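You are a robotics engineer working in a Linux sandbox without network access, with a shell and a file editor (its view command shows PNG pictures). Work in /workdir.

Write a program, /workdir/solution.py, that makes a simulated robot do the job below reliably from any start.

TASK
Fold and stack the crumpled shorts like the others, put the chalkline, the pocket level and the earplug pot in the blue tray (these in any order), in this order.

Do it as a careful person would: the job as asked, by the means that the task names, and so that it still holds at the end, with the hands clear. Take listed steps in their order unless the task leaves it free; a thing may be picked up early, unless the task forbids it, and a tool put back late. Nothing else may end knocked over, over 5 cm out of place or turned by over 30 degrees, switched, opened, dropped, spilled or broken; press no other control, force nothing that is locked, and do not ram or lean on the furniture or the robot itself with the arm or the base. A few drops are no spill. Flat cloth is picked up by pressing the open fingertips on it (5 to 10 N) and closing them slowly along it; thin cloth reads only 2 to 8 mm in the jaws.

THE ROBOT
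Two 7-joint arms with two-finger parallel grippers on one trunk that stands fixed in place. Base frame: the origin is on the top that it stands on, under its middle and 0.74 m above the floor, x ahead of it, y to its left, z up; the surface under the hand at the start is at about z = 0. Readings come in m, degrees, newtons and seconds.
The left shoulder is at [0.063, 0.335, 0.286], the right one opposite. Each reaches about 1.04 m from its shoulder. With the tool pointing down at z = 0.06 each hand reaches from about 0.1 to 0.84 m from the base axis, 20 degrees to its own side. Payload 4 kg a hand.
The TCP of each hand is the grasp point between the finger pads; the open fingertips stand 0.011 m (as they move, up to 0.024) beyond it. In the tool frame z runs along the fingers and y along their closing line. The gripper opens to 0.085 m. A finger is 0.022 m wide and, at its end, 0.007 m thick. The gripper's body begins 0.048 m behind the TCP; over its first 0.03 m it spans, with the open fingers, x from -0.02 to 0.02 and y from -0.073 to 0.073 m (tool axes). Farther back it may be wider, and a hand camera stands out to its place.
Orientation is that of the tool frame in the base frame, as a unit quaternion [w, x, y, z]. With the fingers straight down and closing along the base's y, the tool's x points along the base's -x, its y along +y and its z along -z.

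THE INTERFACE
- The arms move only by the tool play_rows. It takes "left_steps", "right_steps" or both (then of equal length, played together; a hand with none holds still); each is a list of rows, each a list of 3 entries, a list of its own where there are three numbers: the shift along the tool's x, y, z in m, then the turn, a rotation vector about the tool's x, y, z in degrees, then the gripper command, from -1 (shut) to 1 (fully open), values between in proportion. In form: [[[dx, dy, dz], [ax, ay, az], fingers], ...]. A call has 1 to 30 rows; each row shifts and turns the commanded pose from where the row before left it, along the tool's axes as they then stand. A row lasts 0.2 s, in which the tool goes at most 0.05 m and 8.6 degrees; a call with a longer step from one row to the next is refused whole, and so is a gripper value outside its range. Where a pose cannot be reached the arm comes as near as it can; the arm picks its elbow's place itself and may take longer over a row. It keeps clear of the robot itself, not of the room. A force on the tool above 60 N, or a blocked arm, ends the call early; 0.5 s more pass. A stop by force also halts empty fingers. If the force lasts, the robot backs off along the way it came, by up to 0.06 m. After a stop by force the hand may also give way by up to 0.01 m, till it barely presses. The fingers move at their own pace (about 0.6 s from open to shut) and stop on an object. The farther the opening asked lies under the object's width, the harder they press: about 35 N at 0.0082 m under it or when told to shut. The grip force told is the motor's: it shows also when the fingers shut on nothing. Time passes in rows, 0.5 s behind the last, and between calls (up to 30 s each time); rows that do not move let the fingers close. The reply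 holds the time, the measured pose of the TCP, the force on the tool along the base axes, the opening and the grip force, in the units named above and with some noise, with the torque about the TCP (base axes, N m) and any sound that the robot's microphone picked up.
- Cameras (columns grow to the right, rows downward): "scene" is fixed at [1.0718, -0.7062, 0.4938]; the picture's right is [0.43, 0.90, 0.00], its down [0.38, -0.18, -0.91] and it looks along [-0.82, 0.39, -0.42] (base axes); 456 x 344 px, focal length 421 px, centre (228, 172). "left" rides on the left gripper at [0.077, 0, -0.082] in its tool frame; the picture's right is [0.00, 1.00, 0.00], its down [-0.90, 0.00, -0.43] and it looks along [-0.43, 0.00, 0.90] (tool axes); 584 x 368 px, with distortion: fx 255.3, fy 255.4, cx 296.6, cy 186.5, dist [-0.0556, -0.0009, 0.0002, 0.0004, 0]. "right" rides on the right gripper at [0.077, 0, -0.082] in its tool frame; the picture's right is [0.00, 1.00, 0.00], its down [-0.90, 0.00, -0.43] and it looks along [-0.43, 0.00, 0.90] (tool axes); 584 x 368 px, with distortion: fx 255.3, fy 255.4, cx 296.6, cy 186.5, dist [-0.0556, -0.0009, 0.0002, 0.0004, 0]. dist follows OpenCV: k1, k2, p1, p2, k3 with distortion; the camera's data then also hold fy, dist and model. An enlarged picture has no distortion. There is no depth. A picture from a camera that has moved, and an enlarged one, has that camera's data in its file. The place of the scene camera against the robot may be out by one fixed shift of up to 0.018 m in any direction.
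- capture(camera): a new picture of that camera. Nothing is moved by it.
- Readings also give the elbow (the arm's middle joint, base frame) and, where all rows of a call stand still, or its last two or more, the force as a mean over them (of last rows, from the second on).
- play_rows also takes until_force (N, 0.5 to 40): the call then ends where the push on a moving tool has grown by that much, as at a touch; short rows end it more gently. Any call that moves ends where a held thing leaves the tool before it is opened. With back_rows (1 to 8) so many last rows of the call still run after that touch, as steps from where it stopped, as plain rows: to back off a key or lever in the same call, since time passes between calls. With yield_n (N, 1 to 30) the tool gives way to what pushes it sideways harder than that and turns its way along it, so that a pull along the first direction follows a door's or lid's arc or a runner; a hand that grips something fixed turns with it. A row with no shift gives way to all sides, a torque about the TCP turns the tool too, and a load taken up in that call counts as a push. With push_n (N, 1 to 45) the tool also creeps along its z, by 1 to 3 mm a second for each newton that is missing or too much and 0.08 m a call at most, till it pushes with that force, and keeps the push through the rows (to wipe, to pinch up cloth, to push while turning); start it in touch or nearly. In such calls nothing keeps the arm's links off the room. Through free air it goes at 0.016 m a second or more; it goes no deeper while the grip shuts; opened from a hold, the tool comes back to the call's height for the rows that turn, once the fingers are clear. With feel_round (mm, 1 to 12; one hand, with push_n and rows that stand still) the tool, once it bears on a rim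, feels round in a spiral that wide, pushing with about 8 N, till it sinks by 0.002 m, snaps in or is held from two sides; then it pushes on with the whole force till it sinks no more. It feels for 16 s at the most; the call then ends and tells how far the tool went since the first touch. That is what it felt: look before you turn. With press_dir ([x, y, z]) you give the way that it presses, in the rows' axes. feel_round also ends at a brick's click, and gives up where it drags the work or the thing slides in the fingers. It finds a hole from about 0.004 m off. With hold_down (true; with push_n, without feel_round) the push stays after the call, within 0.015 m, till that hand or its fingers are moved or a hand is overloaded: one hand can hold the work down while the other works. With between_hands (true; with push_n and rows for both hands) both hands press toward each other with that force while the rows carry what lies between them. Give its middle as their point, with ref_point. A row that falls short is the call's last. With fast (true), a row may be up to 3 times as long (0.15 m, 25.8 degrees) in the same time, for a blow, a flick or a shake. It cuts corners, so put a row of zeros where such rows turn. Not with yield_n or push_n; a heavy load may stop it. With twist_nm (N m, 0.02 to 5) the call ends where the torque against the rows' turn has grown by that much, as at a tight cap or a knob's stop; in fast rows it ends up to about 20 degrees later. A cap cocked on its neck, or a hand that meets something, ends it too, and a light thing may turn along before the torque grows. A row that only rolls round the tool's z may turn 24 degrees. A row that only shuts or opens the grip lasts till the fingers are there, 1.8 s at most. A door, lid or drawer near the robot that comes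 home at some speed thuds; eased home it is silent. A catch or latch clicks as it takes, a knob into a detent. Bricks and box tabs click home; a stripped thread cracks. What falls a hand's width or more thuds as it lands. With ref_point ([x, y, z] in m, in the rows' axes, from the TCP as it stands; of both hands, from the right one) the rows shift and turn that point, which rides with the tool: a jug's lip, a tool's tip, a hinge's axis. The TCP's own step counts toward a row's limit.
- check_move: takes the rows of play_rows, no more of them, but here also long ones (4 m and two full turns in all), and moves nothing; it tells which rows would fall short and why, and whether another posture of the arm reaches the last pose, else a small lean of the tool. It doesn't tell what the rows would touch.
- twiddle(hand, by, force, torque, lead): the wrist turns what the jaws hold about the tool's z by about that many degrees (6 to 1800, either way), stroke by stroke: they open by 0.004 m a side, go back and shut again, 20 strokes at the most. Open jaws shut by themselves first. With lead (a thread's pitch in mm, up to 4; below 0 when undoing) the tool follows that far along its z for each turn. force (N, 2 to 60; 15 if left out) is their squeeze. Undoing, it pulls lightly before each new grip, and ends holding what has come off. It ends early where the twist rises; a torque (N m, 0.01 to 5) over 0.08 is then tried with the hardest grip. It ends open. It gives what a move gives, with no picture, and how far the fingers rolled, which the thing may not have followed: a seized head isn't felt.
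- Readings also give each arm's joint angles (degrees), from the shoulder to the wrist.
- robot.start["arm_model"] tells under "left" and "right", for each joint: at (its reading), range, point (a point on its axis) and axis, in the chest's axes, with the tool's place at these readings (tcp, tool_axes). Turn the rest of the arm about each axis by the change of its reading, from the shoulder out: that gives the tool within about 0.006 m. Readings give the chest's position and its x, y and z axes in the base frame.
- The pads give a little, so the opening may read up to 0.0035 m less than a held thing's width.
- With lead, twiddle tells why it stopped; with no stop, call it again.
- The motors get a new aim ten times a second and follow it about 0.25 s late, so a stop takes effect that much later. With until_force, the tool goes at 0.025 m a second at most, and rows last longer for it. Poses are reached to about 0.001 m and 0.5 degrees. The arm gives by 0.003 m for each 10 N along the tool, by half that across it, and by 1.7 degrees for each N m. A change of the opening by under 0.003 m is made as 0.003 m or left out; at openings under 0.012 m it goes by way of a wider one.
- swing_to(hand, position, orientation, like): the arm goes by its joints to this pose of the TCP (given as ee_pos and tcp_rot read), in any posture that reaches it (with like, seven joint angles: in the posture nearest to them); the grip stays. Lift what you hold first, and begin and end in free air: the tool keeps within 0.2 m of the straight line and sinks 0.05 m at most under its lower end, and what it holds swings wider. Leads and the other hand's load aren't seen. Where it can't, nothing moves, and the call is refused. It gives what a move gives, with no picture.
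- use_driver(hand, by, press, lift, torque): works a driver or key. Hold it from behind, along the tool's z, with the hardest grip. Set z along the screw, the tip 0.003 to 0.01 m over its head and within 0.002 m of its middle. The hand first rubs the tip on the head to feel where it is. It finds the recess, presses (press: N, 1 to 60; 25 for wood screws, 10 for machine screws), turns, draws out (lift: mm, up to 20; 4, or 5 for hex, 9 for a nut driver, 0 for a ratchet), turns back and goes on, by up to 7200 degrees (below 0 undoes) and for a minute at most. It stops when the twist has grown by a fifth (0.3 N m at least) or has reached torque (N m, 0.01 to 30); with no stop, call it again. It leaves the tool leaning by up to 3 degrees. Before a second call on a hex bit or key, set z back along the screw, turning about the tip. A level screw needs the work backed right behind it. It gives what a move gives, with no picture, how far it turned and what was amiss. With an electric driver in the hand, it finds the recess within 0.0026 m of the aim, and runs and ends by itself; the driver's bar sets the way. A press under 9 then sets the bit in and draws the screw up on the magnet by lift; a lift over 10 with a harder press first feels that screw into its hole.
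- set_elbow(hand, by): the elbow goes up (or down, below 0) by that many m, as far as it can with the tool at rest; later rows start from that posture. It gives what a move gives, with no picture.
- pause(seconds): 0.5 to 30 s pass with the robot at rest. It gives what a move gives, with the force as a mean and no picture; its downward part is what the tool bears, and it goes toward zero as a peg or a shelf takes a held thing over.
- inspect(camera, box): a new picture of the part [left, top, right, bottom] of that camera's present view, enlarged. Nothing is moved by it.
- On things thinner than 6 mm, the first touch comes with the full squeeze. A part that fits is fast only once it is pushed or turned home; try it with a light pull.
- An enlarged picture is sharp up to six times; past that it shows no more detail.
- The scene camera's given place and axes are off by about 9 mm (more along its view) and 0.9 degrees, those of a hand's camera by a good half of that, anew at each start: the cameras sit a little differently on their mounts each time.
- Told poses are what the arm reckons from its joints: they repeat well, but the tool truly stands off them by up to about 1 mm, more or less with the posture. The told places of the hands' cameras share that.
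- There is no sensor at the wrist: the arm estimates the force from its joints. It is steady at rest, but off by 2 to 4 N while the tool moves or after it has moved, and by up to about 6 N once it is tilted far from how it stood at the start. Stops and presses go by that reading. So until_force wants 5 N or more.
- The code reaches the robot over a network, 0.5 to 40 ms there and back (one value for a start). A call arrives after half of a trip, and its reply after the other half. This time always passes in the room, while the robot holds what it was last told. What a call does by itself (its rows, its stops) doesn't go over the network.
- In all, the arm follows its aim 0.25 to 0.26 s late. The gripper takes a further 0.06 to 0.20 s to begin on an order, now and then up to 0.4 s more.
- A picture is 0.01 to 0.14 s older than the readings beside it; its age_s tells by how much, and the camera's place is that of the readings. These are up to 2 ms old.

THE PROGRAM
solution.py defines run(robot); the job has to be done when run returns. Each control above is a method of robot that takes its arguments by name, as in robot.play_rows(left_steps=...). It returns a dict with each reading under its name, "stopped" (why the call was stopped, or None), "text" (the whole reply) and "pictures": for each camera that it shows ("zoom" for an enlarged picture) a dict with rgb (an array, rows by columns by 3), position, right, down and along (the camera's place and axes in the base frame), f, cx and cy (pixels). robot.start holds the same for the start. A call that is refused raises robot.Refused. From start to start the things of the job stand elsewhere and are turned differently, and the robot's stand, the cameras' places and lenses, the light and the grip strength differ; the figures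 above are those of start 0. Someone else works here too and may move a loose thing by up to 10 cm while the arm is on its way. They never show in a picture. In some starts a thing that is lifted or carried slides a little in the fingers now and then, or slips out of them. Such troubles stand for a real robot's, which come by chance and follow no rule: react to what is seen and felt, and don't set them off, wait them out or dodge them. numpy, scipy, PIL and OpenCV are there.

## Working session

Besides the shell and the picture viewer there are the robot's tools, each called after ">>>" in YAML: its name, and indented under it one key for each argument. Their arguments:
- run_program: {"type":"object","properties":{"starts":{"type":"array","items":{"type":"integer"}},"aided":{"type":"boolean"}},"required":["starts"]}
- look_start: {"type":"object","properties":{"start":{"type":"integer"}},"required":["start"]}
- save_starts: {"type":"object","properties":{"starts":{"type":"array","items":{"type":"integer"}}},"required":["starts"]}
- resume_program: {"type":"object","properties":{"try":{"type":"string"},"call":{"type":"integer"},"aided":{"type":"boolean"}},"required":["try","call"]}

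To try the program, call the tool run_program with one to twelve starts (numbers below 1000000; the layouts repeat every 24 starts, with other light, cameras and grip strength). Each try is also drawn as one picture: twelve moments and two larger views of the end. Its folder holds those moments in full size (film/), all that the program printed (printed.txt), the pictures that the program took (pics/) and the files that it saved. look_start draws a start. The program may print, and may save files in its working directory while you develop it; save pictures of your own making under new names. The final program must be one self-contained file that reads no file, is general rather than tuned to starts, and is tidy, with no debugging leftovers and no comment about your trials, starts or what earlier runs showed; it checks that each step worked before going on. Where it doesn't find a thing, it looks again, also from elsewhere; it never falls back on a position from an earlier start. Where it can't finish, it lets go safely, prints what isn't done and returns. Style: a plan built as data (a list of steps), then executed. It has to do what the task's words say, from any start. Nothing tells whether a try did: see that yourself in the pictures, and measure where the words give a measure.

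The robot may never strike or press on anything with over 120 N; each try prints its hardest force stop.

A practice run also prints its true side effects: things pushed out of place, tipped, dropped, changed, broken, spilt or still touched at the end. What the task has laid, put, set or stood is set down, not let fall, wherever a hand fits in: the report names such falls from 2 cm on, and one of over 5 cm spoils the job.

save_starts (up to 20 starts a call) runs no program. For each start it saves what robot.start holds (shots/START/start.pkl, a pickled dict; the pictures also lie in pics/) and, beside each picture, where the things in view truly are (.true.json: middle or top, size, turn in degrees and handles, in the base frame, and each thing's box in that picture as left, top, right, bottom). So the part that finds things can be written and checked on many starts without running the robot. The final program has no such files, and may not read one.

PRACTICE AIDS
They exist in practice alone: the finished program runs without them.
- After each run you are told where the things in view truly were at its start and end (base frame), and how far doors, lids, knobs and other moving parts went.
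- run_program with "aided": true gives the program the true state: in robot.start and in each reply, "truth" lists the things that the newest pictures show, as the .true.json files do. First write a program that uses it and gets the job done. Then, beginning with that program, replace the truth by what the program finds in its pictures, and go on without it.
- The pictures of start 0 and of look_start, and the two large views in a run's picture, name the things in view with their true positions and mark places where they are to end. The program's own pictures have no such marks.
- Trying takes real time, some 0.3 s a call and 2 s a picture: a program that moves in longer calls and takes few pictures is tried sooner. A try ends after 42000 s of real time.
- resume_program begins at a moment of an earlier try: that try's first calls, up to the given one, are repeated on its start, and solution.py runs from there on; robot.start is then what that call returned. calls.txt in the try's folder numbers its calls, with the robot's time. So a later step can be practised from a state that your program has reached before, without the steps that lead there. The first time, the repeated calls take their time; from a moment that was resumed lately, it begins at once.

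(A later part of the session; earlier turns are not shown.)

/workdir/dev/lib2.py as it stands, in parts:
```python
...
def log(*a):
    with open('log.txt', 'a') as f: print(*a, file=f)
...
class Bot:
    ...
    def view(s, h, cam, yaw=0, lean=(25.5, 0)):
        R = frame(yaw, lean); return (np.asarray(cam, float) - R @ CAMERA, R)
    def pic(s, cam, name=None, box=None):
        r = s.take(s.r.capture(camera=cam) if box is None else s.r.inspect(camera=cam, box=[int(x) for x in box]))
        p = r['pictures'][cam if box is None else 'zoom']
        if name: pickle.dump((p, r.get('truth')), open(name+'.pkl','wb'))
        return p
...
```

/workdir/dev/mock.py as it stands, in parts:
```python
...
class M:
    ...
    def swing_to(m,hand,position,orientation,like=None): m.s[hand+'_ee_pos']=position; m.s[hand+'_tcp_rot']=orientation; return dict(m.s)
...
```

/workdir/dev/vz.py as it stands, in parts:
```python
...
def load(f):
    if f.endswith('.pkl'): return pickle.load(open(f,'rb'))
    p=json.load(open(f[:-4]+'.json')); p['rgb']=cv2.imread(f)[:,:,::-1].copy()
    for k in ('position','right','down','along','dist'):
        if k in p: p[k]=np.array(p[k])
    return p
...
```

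View /workdir/v/a.png

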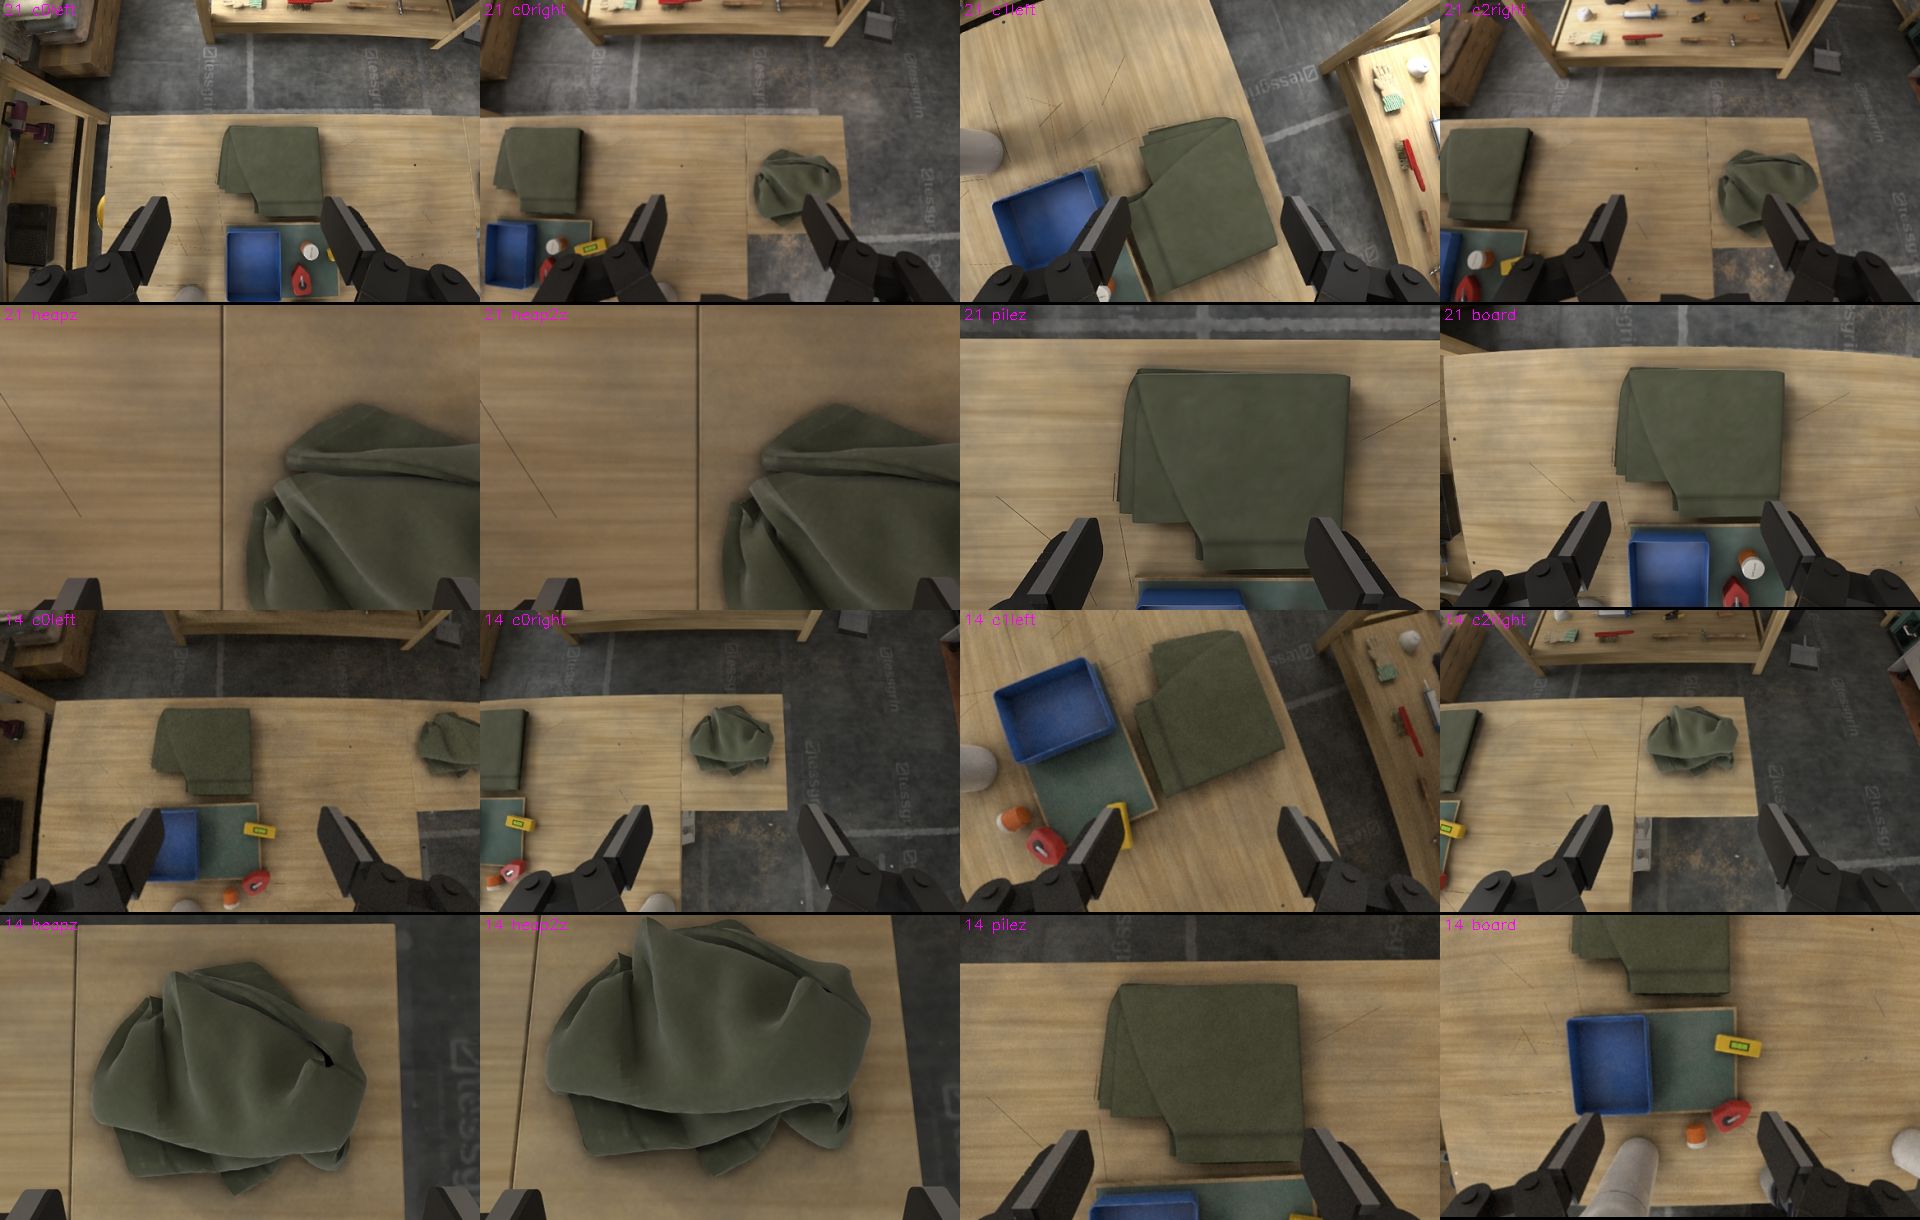

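```bash
cd /workdir; grep -h '^home' runs/009_start14/log.txt runs/009_start21/log.txt| cut -c1-80 | head -12; mkdir -p src; cat > src/a_geometry.py <<'E'
import cv2
import numpy as np
from scipy import ndimage as ndi
from scipy.optimize import least_squares
from scipy.spatial.transform import Rotation as Rot, Slerp


def unit(v):
    v = np.asarray(v, float)
    return v / (np.linalg.norm(v) + 1e-12)


def dist(a, b):
    return float(np.linalg.norm(np.asarray(a, float) - b))


def azimuth(v):
    return float(np.degrees(np.arctan2(v[1], v[0])))


def heading(angle):
    return np.array([np.cos(np.radians(angle)), np.sin(np.radians(angle))])


def wrap(angle, span=360):
    return (angle + span / 2) % span - span / 2


def at(xy, z):
    return np.array([xy[0], xy[1], z], float)
E
cat > src/b_camera.py <<'E'
# ---------------------------------------------------------------- pictures

class Picture:
    """A picture with its camera's place; mount is the correction of that place."""

    def __init__(self, data, mount=np.zeros(6)):
        self.rgb = np.ascontiguousarray(data['rgb'])
        self.K = np.array([[data['f'], 0, data['cx']], [0, data.get('fy', data['f']), data['cy']], [0, 0, 1.0]])
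        self.lens = np.array(data.get('dist', np.zeros(5)), float)
        self.told = (np.array(data['position'], float),
                     np.array([data['right'], data['down'], data['along']], float).T)
        self.eye, self.axes = self.placed(mount)

    def placed(self, mount):
        eye, axes = self.told
        return eye + axes @ mount[3:], axes @ Rot.from_rotvec(mount[:3]).as_matrix()

    def pixels(self, points):
        """Columns and rows of base-frame points; far outside the picture for those behind the camera."""
        p = (np.asarray(points, float) - self.eye) @ self.axes
        u, v = (p[..., i] / np.maximum(p[..., 2], 1e-3) for i in (0, 1))
        r2 = u * u + v * v
        k1, k2, p1, p2 = self.lens[:4]
        s = 1 + k1 * r2 + k2 * r2 * r2
        col = (u * s + 2 * p1 * u * v + p2 * (r2 + 2 * u * u)) * self.K[0, 0] + self.K[0, 2]
        row = (v * s + 2 * p2 * u * v + p1 * (r2 + 2 * v * v)) * self.K[1, 1] + self.K[1, 2]
        return np.where(r2 > 3, -999, col), np.where(r2 > 3, -999, row)

    def rays(self, pixels):
        """Unit rays through pixels, in the camera's own axes."""
        uv = cv2.undistortPoints(np.asarray(pixels, float).reshape(-1, 1, 2), self.K, self.lens)[:, 0]
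        rays = np.c_[uv, np.ones(len(uv))]
        return rays / np.linalg.norm(rays, axis=1, keepdims=True)


def fit_mount(pictures):
    """How a hand camera sits off its told place (turn, shift), from features seen in several of its pictures."""
    sift = cv2.SIFT_create(1500, contrastThreshold=0.02)
    features = []
    for picture in pictures:
        grey = cv2.cvtColor(picture.rgb, cv2.COLOR_RGB2GRAY)
        keys, marks = sift.detectAndCompute(cv2.createCLAHE(2.0, (4, 4)).apply(grey), None)
        features.append((np.array([k.pt for k in keys]), marks))
    pairs = []
    for i, (where_i, marks_i) in enumerate(features):
        for j, (where_j, marks_j) in enumerate(features[:i]):
            found = [(a.queryIdx, a.trainIdx) for a, b in cv2.BFMatcher().knnMatch(marks_i, marks_j, k=2)
                     if a.distance < 0.78 * b.distance and dist(where_i[a.queryIdx], where_j[a.trainIdx]) > 4]
            if len(found) > 4:
                a, b = np.array(found).T
                pairs.append((i, j, pictures[i].rays(where_i[a]), pictures[j].rays(where_j[b])))

    def misses(mount):
        places = [picture.placed(mount) for picture in pictures]
        out = []
        for i, j, rays_i, rays_j in pairs:
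            base = unit(places[j][0] - places[i][0])
            a, b = rays_i @ places[i][1].T, rays_j @ places[j][1].T
            across_a, across_b = np.cross(base, a), np.cross(base, b)
            spread = np.sqrt((across_a ** 2).sum(1) + (across_b ** 2).sum(1) + 1e-4)
            out.append((across_a * b).sum(1) / spread * pictures[i].K[0, 0])
        return np.concatenate(out)

    mount = np.zeros(6)
    usual = np.array([0.008] * 3 + [0.005] * 3)
    if not pairs:
        return mount
    for limit in (12, 3, 1):
        good = np.abs(misses(mount)) < limit
        if good.sum() < 40:
            break
        mount = least_squares(lambda m: np.r_[misses(m)[good], 0.3 * m / usual], mount,
                              x_scale=usual, loss='soft_l1', f_scale=limit / 4).x
    return mount
E
cat > t.py <<'E'
import pickle,time,sys
src=open('src/a_geometry.py').read()+open('src/b_camera.py').read().replace("    return mount\n","    global INFO; INFO=(good.sum(),len(good),misses(mount)[good].std()); return mount\n")
exec(src.replace("        global INFO; INFO=(good.sum(),len(good),misses(mount)[good].std()); return mount","        return mount"))
np.set_printoptions(precision=1,suppress=True)
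M={}
for s in (0,9,11,13,14,16,19,21,22,23):
  for h in ('left','right'):
    D=[pickle.load(open(f'runs/009_start{s}/c{i}{h}.pkl','rb')) for i in range(5)]
    t=time.time(); P=[Picture(d[0]) for d in D]; m=fit_mount(P); t=time.time()-t; I=INFO; M[s,h]=m
    m2=fit_mount([P[i] for i in (0,1,3,4)]); m3=fit_mount([P[i] for i in (1,2,3)])
    f=lambda m:np.r_[np.degrees(m[:3])*10,m[3:]*1000]
    print(s,h[0],f(m),I[0],I[1],'%.2f %.1fs'%(I[2],t),f(m2-m),np.abs(f(m3-m)).max().round(1))
pickle.dump(M,open('dev/mounts009.pkl','wb'))
E
python t.py
```

```text
home left [-4.2, -12.0, -33.8, 80.4, 9.9, 80.5, -30.0] 9.3
home right [-5.2, -10.1, 34.1, 79.8, -15.2, 82.5, 38.9] 15.4
home left [-21.2, 22.4, 0.0, 75.2, 0.2, 82.5, 21.2] 37.7
home right [53.5, 10.4, -26.4, 121.5, 12.8, 24.3, -11.8] 48.3
home right [-33.1, 25.8, -10.5, 70.5, 4.4, 84.2, 23.5] 55.7
home left [-10.3, -13.1, -38.9, 141.1, -30.9, 26.9, 37.2] 59.3
home left [-22.1, 22.5, -1.3, 75.1, 0.6, 82.5, 20.8] 66.3
home right [60.0, 19.7, -30.2, 111.1, 24.3, 27.9, -21.9] 71.1
home left [-0.8, -11.7, -31.7, 80.5, 11.1, 80.6, -30.7] 9.2
home right [-2.6, -10.4, 35.8, 79.7, -14.4, 82.5, 38.0] 19.2
home right [-33.4, 25.9, -11.1, 70.4, 4.7, 84.2, 23.0] 39.5
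home left [19.7, -14.8, -42.3, 140.1, -33.7, 29.8, 40.5] 46.9
0 l [-3.2  0.6  3.9 -0.   0.   4. ] 592 1169 0.45 0.5s [ 0.   0.1 -3.3  0.  -0.  -1.1] 7.1
0 r [  5.4  -3.7  -1.1  -0.2   6.1 -10.9] 853 1455 0.32 0.5s [-0.  -0.  -0.2 -0.   0.1  0.8] 3.3
9 l [-0.1 -3.1  0.4  0.  -0.   3. ] 396 900 0.41 0.5s [ -0.2   0.  -10.5   0.   -0.    1.4] 4.5
9 r [ 1.4  8.7  2.2  0.1 -0.  10.3] 721 1546 0.51 0.5s [-0.4  0.9 28.5 -0.  -0.  -6.4] 16.7
11 l [ 1.2 -3.5 -4.1 -0.  -0.  -2.5] 818 1491 0.49 0.5s [ 0.1 -0.1 -5.4  0.   0.  -0.3] 2.7
11 r [-5.2  0.9  4.3  0.7 -0.6  7.7] 1349 2021 0.45 0.6s [ 0.1 -0.1 10.6 -0.1 -0.1  0.5] 17.6
13 l [  3.3   3.8   1.    7.2  -3.7 -11.9] 754 1331 0.41 0.5s [ 0.2  0.2  4.1 -0.3  0.2  0.1] 2.4
13 r [  0.8   0.7   1.1   0.3   0.4 -12.4] 1440 1933 0.44 0.5s [-0.  -0.   0.3  0.  -0.  -2.8] 8.3
14 l [ 7.1  6.4  2.2 -0.1  0.   5. ] 337 794 0.43 0.6s [-0.5 -0.2 19.3 -0.  -0.   4.2] 1.2
14 r [-2.9  1.7  3.   0.1 -1.2 -2.1] 1413 1970 0.57 0.7s [ 0.8  0.1 -0.6  0.   1.3 -0.1] 1.3
16 l [-4.1  1.6  2.   0.3  0.6  2.4] 467 897 0.40 0.5s [ 0.1 -0.   2.   0.   0.1  0.4] 8.5
16 r [-1.7 -1.7 -4.  -0.1  0.4  5.4] 1346 1735 0.40 0.5s [ 0.2  0.  -3.2 -0.   0.1 -0.9] 8.2
19 l [-5.6  2.   5.8 -0.1 -0.   3.1] 404 943 0.50 0.6s [-0.8  0.8 -4.2 -0.  -0.1 -8.4] 13.2
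19 r [-2.9 -0.5 -5.5  0.1 -0.2  0.7] 453 937 0.44 0.6s [-0.3 -0.1  1.8 -0.   0.   4.7] 4.2
21 l [-0.1  1.1 -0.2  0.6 -0.3  1.1] 1453 1955 0.28 0.6s [ 0.1  0.1  0.4 -0.3  0.2 -0.5] 2.8
21 r [  0.4   4.6  -1.1  -7.6  -2.5 -10.4] 1233 1670 0.28 0.5s [0.1 0.  0.3 0.  0.1 0.8] 0.9
22 l [ 1.1 -3.1  0.3  0.  -0.  -3.3] 509 1014 0.47 0.6s [-0.1  0.   2.9 -0.  -0.   1. ] 4.7
22 r [ 0.8 -1.2 -1.7  0.  -0.   8.1] 781 1437 0.42 0.6s [ 0.  -0.1  1.1 -0.  -0.   1.5] 4.7
23 l [ 2.5  9.  -1.1  0.2 -0.1 -1.3] 531 1084 0.48 0.5s [-0.1 -0.   4.2 -0.  -0.   1.5] 13.4
23 r [ 4.1  1.8 -0.4  1.1 -0.4  7.1] 567 973 0.39 0.6s [ 0.4  0.3 -1.6 -0.5  0.2 -0.6] 3.8
```

```bash
cd /workdir; cat > t.py <<'E'
import pickle,time,sys
src=open('src/a_geometry.py').read()+open('src/b_camera.py').read()
src=src[:src.rindex("    return mount")]+"    return mount,pairs,misses\n"
exec(src)
np.set_printoptions(precision=1,suppress=True)
for s,h in ((0,'left'),(14,'right')):
    D=[pickle.load(open(f'runs/009_start{s}/c{i}{h}.pkl','rb')) for i in range(5)]
    P=[Picture(d[0]) for d in D]; m,pairs,misses=fit_mount(P); r=misses(m); r0=misses(0*m); k=0
    for i,j,a,b in pairs:
        x=r[k:k+len(a)]; print(i,j,len(a),np.percentile(x,[10,30,50,70,90]),np.percentile(r0[k:k+len(a)],[30,50,70])); k+=len(a)
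    print([d[0].get('age_s') for d in D], D[0][0].keys())
E
python t.py
```

```text
1 0 144 [-76.1  -0.4  -0.    0.3  34.8] [-1.1 -0.7  0. ]
2 0 200 [-10.5  -0.3   0.    0.4  10.9] [-0.3  0.1  0.5]
2 1 105 [-114.2   -1.     0.     0.5   70.7] [-0.4  0.4  1.1]
3 0 124 [-82.9  -0.8  -0.4   0.3  45. ] [-1.3 -0.5  0.1]
3 1 179 [-10.2  -0.6  -0.2   0.2   3.6] [-1.5  0.5  1.1]
3 2 103 [-19.2  -0.7  -0.1   1.3  68.1] [-1.6 -0.8  0.6]
4 0 85 [-124.6   -2.7    0.1    1.    61.1] [-2.7  0.2  1. ]
4 1 90 [-102.    -5.7   -0.2    2.3   87. ] [-6.  -0.7  1.9]
4 2 50 [-101.9  -27.2   -0.5    0.3   29.8] [-26.8  -0.4   0.3]
4 3 89 [-124.3  -19.    -0.3    1.2   89.5] [-17.4   1.    2.3]
[0.029, 0.044, 0.035, 0.037, 0.038] dict_keys(['position', 'right', 'down', 'along', 'f', 'cx', 'cy', 'fy', 'dist', 'model', 'age_s', 'rgb'])
1 0 200 [-31.1  -0.1   0.1   0.2  21.3] [-0.3  0.3  0.8]
2 0 377 [-0.2 -0.   0.1  0.2  0.9] [0.1 0.2 0.3]
2 1 132 [-43.9  -0.1   0.    0.1   0.5] [-0.3  0.5  0.9]
3 0 220 [-2.9 -0.2 -0.   0.1 14.7] [-0.8 -0.5  0.6]
3 1 354 [-0.6 -0.2  0.1  0.1  0.4] [0.2 0.3 0.5]
3 2 180 [-3.3 -0.1  0.1  0.3 50.1] [-0.8 -0.7 -0.4]
4 0 152 [-65.7  -0.6  -0.1   0.   26.4] [-1.1  0.2  0.5]
4 1 116 [-2.6 -0.2 -0.   0.5 57.7] [-0.3  0.   0.5]
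4 2 102 [-81.2  -0.4  -0.   10.2  80.7] [-0.8  0.6 10.6]
4 3 137 [-55.7  -0.4  -0.    0.2  35.6] [0.7 1.2 1.4]
[0.017, 0.036, 0.015, 0.047, 0.016] dict_keys(['position', 'right', 'down', 'along', 'f', 'cx', 'cy', 'fy', 'dist', 'model', 'age_s', 'rgb'])
```

```bash
cd /workdir; sed -i 's/            if len(found) > 4:/            if len(found) > 4 and dist(pictures[i].eye, pictures[j].eye) > 0.08:/' src/b_camera.py; cat > t.py <<'E'
import pickle,time,sys
src=open('src/a_geometry.py').read()+open('src/b_camera.py').read()
exec(src)
np.set_printoptions(precision=1,suppress=True)
M={}
for s in (0,9,11,13,14,16,19,21,22,23):
  for h in ('left','right'):
    D=[pickle.load(open(f'runs/009_start{s}/c{i}{h}.pkl','rb')) for i in range(5)]
    P=[Picture(d[0]) for d in D]; m=fit_mount(P); M[s,h]=m
    m2=fit_mount([P[i] for i in (0,1,3,4)]); m3=fit_mount([P[i] for i in (1,2,3)])
    f=lambda m:np.r_[np.degrees(m[:3])*10,m[3:]*1000]
    print(s,h[0],f(m),np.abs(f(m2-m)).reshape(2,3).max(1),np.abs(f(m3-m)).reshape(2,3).max(1))
pickle.dump(M,open('dev/mounts009.pkl','wb'))
E
python t.py
```

```text
0 l [-1.1 -1.3  2.3  2.1  2.5  1.3] [0.2 0.9] [3.7 8.4]
0 r [  5.1  -3.2  -1.   -0.6   5.8 -10.2] [0.6 1.1] [2.4 1.6]
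9 l [ 2.5 -2.8  0.9 -0.3  2.5  0.4] [10.9  1.1] [0.8 0.7]
9 r [1.9 0.9 1.9 9.5 0.7 2.5] [0.7 0.7] [1.9 1.7]
11 l [ 2.9 -1.5 -1.7 -3.   2.8 -2.1] [2.5 1.2] [1.7 0.7]
11 r [ 1.5 -2.   0.4  4.3  5.8  1. ] [1.  0.5] [4.8 1.9]
13 l [  2.9   4.    1.2   7.1  -4.  -11.1] [3.5 1. ] [2.2 1.5]
13 r [  1.    2.1   1.2  -2.7   0.8 -10.5] [0.9 0.4] [1.6 1.8]
14 l [ 5.8  7.3  6.6 -0.7 -1.4  7.7] [2.4 4.8] [2.9 1.3]
14 r [-3.1  2.2  2.9 -0.9 -1.6 -1.6] [1.3 0.3] [0.8 1.3]
16 l [-4.9  2.   0.9  0.1  0.   4.2] [4.4 1.4] [5.1 5.5]
16 r [-2.  -1.1 -4.3 -0.2 -0.1  4.7] [5.1 1. ] [5.5 8.1]
19 l [-2.7  0.1  0.8  1.7  5.2  4.5] [1.1 1.8] [17.1  3. ]
19 r [-0.4 -0.9 -5.7  1.4  3.7 -3.7] [1.4 3. ] [3.5 1.1]
21 l [-0.5  1.6  0.1 -0.7 -1.1  2.1] [0.1 0.3] [1.1 1.4]
21 r [  0.4   4.6  -1.1  -7.7  -2.5 -10.4] [0.7 1.3] [1.3 9.6]
22 l [ 3.5 -3.8 -0.9  1.3  2.9 -6.2] [5.  1.7] [3.2 3. ]
22 r [-0.  -1.5 -1.8  0.6 -1.   8.7] [0.5 0.8] [3.4 0.4]
23 l [ 5.7  8.1 -2.8  1.9  2.6 -4.3] [0.3 1.5] [11.7  6. ]
23 r [ 4.   1.3 -0.3  2.1 -0.8  7.4] [2.3 3.4] [1.8 9.6]
```

```bash
cd /workdir; python - <<'E'
s=open('src/b_camera.py').read()
a=s.index('    mount = np.zeros(6)\n    usual')
s=s[:a]+'''    mount = np.zeros(6)
    usual = np.array([0.008] * 3 + [0.005] * 3)
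    for scale in np.geomspace(4, 0.4, 25) if pairs else []:
        now = misses(mount)
        slopes = np.stack([(misses(mount + 0.01 * step) - now) / 0.01 for step in np.diag(usual)], 1)
        weights = 1 / (scale * (1 + (now / scale) ** 2)) ** 2
        weighted = slopes.T * weights
        mount -= usual * np.linalg.solve(weighted @ slopes + np.eye(6), weighted @ now + mount / usual)
    return mount
'''
open('src/b_camera.py','w').write(s)
E
cat > t.py <<'E'
import pickle,time,sys
src=open('src/a_geometry.py').read()+open('src/b_camera.py').read()
exec(src)
np.set_printoptions(precision=1,suppress=True)
M={}
def lid(p,c):
    xs=np.arange(-.04,.04,.0005); X,Y=np.meshgrid(c[0]+xs,c[1]+xs,indexing='ij'); U,V=p.pixels(np.stack([X,Y,0*X+c[2]+0.02],-1))
    im=cv2.remap(p.rgb,U.astype('f4'),V.astype('f4'),cv2.INTER_LINEAR).astype(float).min(2)
    m=im>0.5*(np.percentile(im,92)+np.percentile(im,60)); lab,n=ndi.label(m); m=ndi.binary_fill_holes(lab==1+np.argmax(np.bincount(lab.ravel())[1:]))
    return np.array([X[m].mean()-c[0],Y[m].mean()-c[1]])*1000
for s in (0,9,11,13,14,16,19,21,22,23):
  for h in ('left','right'):
    D=[pickle.load(open(f'runs/009_start{s}/c{i}{h}.pkl','rb')) for i in range(5)]
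    P=[Picture(d[0]) for d in D]; m=fit_mount(P); M[s,h]=m
    m2=fit_mount([P[i] for i in (0,1,3,4)]); m3=fit_mount([P[i] for i in (1,2,3)])
    f=lambda m:np.r_[np.degrees(m[:3])*10,m[3:]*1000]
    e=''
    if h=='left' and s not in (0,14,16):
        d,t=pickle.load(open(f'runs/009_start{s}/board.pkl','rb')); c=[x['centre'] for x in t if 'pot' in x['name']]
        if c: e=(lid(Picture(d),c[0]),lid(Picture(d,m),c[0]))
    print(s,h[0],f(m),np.abs(f(m2-m)).reshape(2,3).max(1),np.abs(f(m3-m)).reshape(2,3).max(1),*e)
pickle.dump(M,open('dev/mounts009.pkl','wb'))
E
python t.py
```

```text
0 l [-1.1 -1.3  2.5  2.1  2.5  0.6] [0.2 0.7] [1.9 1.6]
0 r [ 5.1 -3.2 -0.9 -0.5  6.2 -8.4] [0.5 1.2] [1.7 7.5]
9 l [ 2.2 -2.3  2.8 -0.9  2.1 -0.1] [2.4 1.7] [0.9 1.1] [2.6 7.9] [ 1.6 11.4]
9 r [1.9 1.1 1.8 9.3 0.7 3. ] [0.8 0.1] [1.9 2.1]
11 l [ 2.8 -1.6 -1.4 -2.8  2.7 -1.8] [1.7 0.5] [0.9 1.1] [20.4 -4.5] [20.1 -1.1]
11 r [ 1.3 -2.   0.4  4.2  5.6  1.6] [0.6 0.7] [3.7 0.7]
13 l [ 3.   4.1  0.8  7.1 -3.7 -9.6] [0.9 0.9] [2.1 3.2] [-8.2  8. ] [-0.9 -1.9]
13 r [  1.    2.1   1.3  -2.7   0.9 -10.1] [1.1 0.9] [0.8 5.3]
14 l [ 6.9  6.5  1.7  0.2 -0.5  3.6] [1.  1.9] [0.8 0.4]
14 r [-3.2  2.1  3.  -0.9 -1.7 -1. ] [1.3 0.3] [0.3 0.7]
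16 l [-4.2  2.1  1.8 -0.   0.6  1. ] [0.8 1.3] [1.1 1.9]
16 r [-2.  -1.3 -4.   0.2 -0.   5.7] [5.5 1.3] [3.8 4.7]
19 l [-2.6 -0.8 -0.4  3.2  5.1  0.6] [0.3 0.9] [0.9 1.7] [7.7 6.2] [0.8 3.6]
19 r [-0.5 -0.9 -5.4  1.3  3.6 -2. ] [3. 4.] [4.2 1.9]
21 l [-0.5  1.7  0.1 -0.7 -1.   2.2] [0.3 0.4] [0.9 0.6] [1.4 1.5] [3.  1.6]
21 r [ 0.4  4.6 -1.1 -7.6 -2.4 -9.4] [1.4 2.8] [1.2 7.8]
22 l [ 2.6 -4.  -0.9  1.3  1.7 -4.3] [4.9 1. ] [0.8 1.3] [ 22.7 -25.9] [ 22.5 -25.9]
22 r [ 0.2 -1.5 -1.   0.6 -0.8  7.8] [1.4 0.1] [0.7 1.6]
23 l [ 6.   7.9 -2.1  2.1  2.8 -3.1] [1.8 1.7] [1.8 1.4] [-3.9  6.8] [-1.5 -1.1]
23 r [ 3.5  1.  -0.6  2.5 -1.8  5.6] [1.6 3.1] [0.6 1.7]
```

```bash
cd /workdir
cat > src/c_map.py <<'E'


# The open left finger in the told axes of its camera; the right one mirrors it.
FINGER = np.array([[y * side, -0.9026 * (x - 0.077) - 0.4305 * (z + 0.082), -0.4305 * (x - 0.077) + 0.9026 * (z + 0.082)]
                   for side in (1,) for x, y, z in
                   [(x * s, y, z) for s in (1, -1) for x, y, z in
                    [(0.013, 0.040, 0.013), (0.013, 0.052, 0.013), (0.015, 0.064, -0.02), (0.021, 0.076, -0.04),
                     (0.021, 0.030, -0.045), (0.021, 0.076, -0.065), (0.021, 0.02, -0.065)]]])


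class Map:
    """A picture laid on the level plane at height z; rows run along x and columns along y."""

    def __init__(self, picture, z, low, high, step=0.002):
        self.low, self.step, self.z, self.eye = np.asarray(low, float), step, z, picture.eye
        x, y = np.meshgrid(*(np.arange(a, b, step) for a, b in zip(low, high)), indexing='ij')
        self.xy = np.stack([x, y], -1)
        col, row = (a.astype('f4') for a in picture.pixels(np.stack([x, y, np.full_like(x, z)], -1)))
        self.seen = cv2.remap(picture.unhidden(), col, row, cv2.INTER_NEAREST) > 0
        logs = np.log(cv2.remap(picture.rgb, col, row, cv2.INTER_LINEAR) + 2.0)
        self.light = logs.mean(-1)
        logs = cv2.remap(picture.logs - picture.wood, col, row, cv2.INTER_LINEAR)
        self.red, self.blue, self.bright = logs[..., 0] - logs[..., 1], logs[..., 2] - logs[..., 1], logs[..., 1]

    def sample(self, layer, points):
        cells = (np.asarray(points, float) - self.low) / self.step
        return ndi.map_coordinates(layer.astype('f4'), np.moveaxis(cells, -1, 0), order=1)

    def inside(self, polygon, margin=0.0):
        cells = np.round((np.asarray(polygon) - self.low) / self.step)[:, ::-1].astype('i4')
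        mask = cv2.fillPoly(np.zeros(self.seen.shape, 'u1'), [cells], 1)
        return cv2.distanceTransform(1 - mask, cv2.DIST_L2, 5) * self.step <= margin

    def wood(self):
        return self.seen & (np.abs(self.red) < 0.085) & (np.abs(self.blue) < 0.16) & (self.bright > -0.9)

    def cloth(self):
        return self.seen & (self.red < -0.085) & (self.red + self.blue < -0.01) & (self.blue < 0.17)

    def patches(self, mask, least_area):
        """The connected patches of a mask, filled, the largest first."""
        labels, _ = ndi.label(ndi.binary_opening(mask, iterations=2))
        areas = np.bincount(labels.ravel())[1:] * self.step ** 2
        return [ndi.binary_fill_holes(labels == 1 + i) for i in np.argsort(-areas) if areas[i] >= least_area]

    def outline(self, patch):
        """Points 2 mm apart round a patch, counterclockwise."""
        cells = max(cv2.findContours(patch.astype('u1'), cv2.RETR_EXTERNAL, cv2.CHAIN_APPROX_NONE)[0], key=len)
        points = ndi.gaussian_filter1d(self.low + cells[:, 0, ::-1] * self.step, 1.0, axis=0, mode='wrap')
        if cv2.contourArea(points.astype('f4'), True) < 0:
            points = points[::-1]
        loop = np.vstack([points, points[:1]])
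        run = np.r_[0, np.cumsum(np.linalg.norm(np.diff(loop, axis=0), axis=1))]
        return np.stack([np.interp(np.arange(0, run[-1], 0.002), run, c) for c in loop.T], 1)
E
python - <<'E'
s=open('/workdir/src/b_camera.py').read()
s=s.replace("""        self.eye, self.axes = self.placed(mount)
""","""        self.eye, self.axes = self.placed(mount)
        self.logs = np.log(cv2.GaussianBlur(self.rgb.astype('f4'), (0, 0), 0.9) + 2)
        self.wood = self.table_colour()
""")
s=s.replace('''    def rays(self''','''    def table_colour(self):
        """The colour of the wood, to which other colours are referred."""
        red, green, blue = np.moveaxis(self.logs, -1, 0)
        warm = (red - blue > 0.2) & (red - green < 0.5) & (green - blue < 0.8) & (self.rgb.max(-1) < 250)
        warm &= green >= np.percentile(green[warm], 50) if warm.any() else False
        return np.median(self.logs[warm], 0) if warm.any() else self.logs.mean((0, 1))

    def unhidden(self):
        """1 where the hand's own open fingers don't hide the view."""
        mask = np.ones(self.rgb.shape[:2], 'u1')
        eye, axes = self.told
        for side in (1, -1):
            p = ((FINGER * [side, 1, 1]) @ axes.T + eye - self.eye) @ self.axes
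            hull = cv2.convexHull((p / p[:, 2:] @ self.K.T)[:, :2].astype('i4'))
            cv2.fillConvexPoly(mask, hull, 0)
        return cv2.erode(mask, np.ones((9, 9), 'u1'), borderValue=0)

    def rays(self''')
open('/workdir/src/b_camera.py','w').write(s)
E
cat > dev/ld.py <<'E'
import pickle,glob,sys,os
exec(''.join(open(f).read() for f in sorted(glob.glob('/workdir/src/*.py'))))
np.set_printoptions(precision=3,suppress=True,linewidth=200)
M9=pickle.load(open('/workdir/dev/mounts009.pkl','rb'))
def pk(run,s,n,h=None):
    d=pickle.load(open(f'/workdir/runs/{run}_start{s}/{n}.pkl','rb'))
    return Picture(d[0],d[2] if len(d)>2 else M9.get((s,h),np.zeros(6))),d[1]
def tile(ims,cols,f='/workdir/v/a.png'):
    h=max(i.shape[0] for i in ims); w=max(i.shape[1] for i in ims)
    ims=[np.pad(i,((0,h-i.shape[0]),(0,w-i.shape[1]),(0,0))) for i in ims]
    while len(ims)%cols: ims.append(np.zeros_like(ims[0]))
    cv2.imwrite(f,np.vstack([np.hstack(ims[i:i+cols]) for i in range(0,len(ims),cols)])[:,:,::-1])
def draw(m,pic,polys=(),pts=(),tag='',scale=1,gain=None):
    col,row=(a.astype('f4') for a in pic.pixels(np.dstack([m.xy,np.full(m.seen.shape,m.z)])))
    im=cv2.remap(pic.rgb,col,row,cv2.INTER_LINEAR); im=np.clip(255*(im/np.percentile(im,97))**0.7,0,255).astype('u1'); im[~m.seen]//=2
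    im=cv2.resize(im[::-1,::-1],None,fx=scale,fy=scale); H,W=m.seen.shape
    px=lambda q:np.round((np.array([W-.5,H-.5])-((np.asarray(q)[...,:2]-m.low)/m.step)[...,::-1])*scale).astype('i4')
    for i,q in enumerate(polys): cv2.polylines(im,[px(q)],True,[(255,0,0),(0,0,255),(255,255,0),(255,0,255)][i%4],1)
    for q,t in pts: c=tuple(int(x) for x in px(q)); cv2.circle(im,c,2,(255,0,255),-1); cv2.putText(im,str(t),(c[0]+3,c[1]-2),0,0.4,(0,0,200),1)
    cv2.putText(im,tag,(3,14),0,0.5,(255,0,255),1); return im
E
cat > t.py <<'E'
exec(open('dev/ld.py').read())
ims=[]
for s,n,h in [(0,'c0left','left'),(9,'c0right','right'),(13,'c0left','left'),(14,'c0left','left'),(16,'c0right','right'),(21,'c0right','right'),(22,'c0left','left'),(23,'c0left','left')]:
    p,_=pk('009',s,n,h); y=p.eye[1]; m=Map(p,0.005,(0.05,y-0.6),(0.85,y+0.6),0.0025)
    ims.append(draw(m,p,[m.outline(x) for x in m.patches(m.cloth(),0.002)]+[m.outline(m.patches(m.wood(),0.05)[0])],tag=f'{s}'))
tile(ims,4)
p,_=pk('007',8,'z0'); q,_=pk('007',8,'s1'); print(p.axes[:,2],q.axes[:,2],p.K)
E
python t.py
```

```text
[-0.03  -0.002 -1.   ] [-0.03  -0.002 -1.   ] [[1201.6    0.   903.7]
 [   0.  1201.6  529.9]
 [   0.     0.     1. ]]
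```

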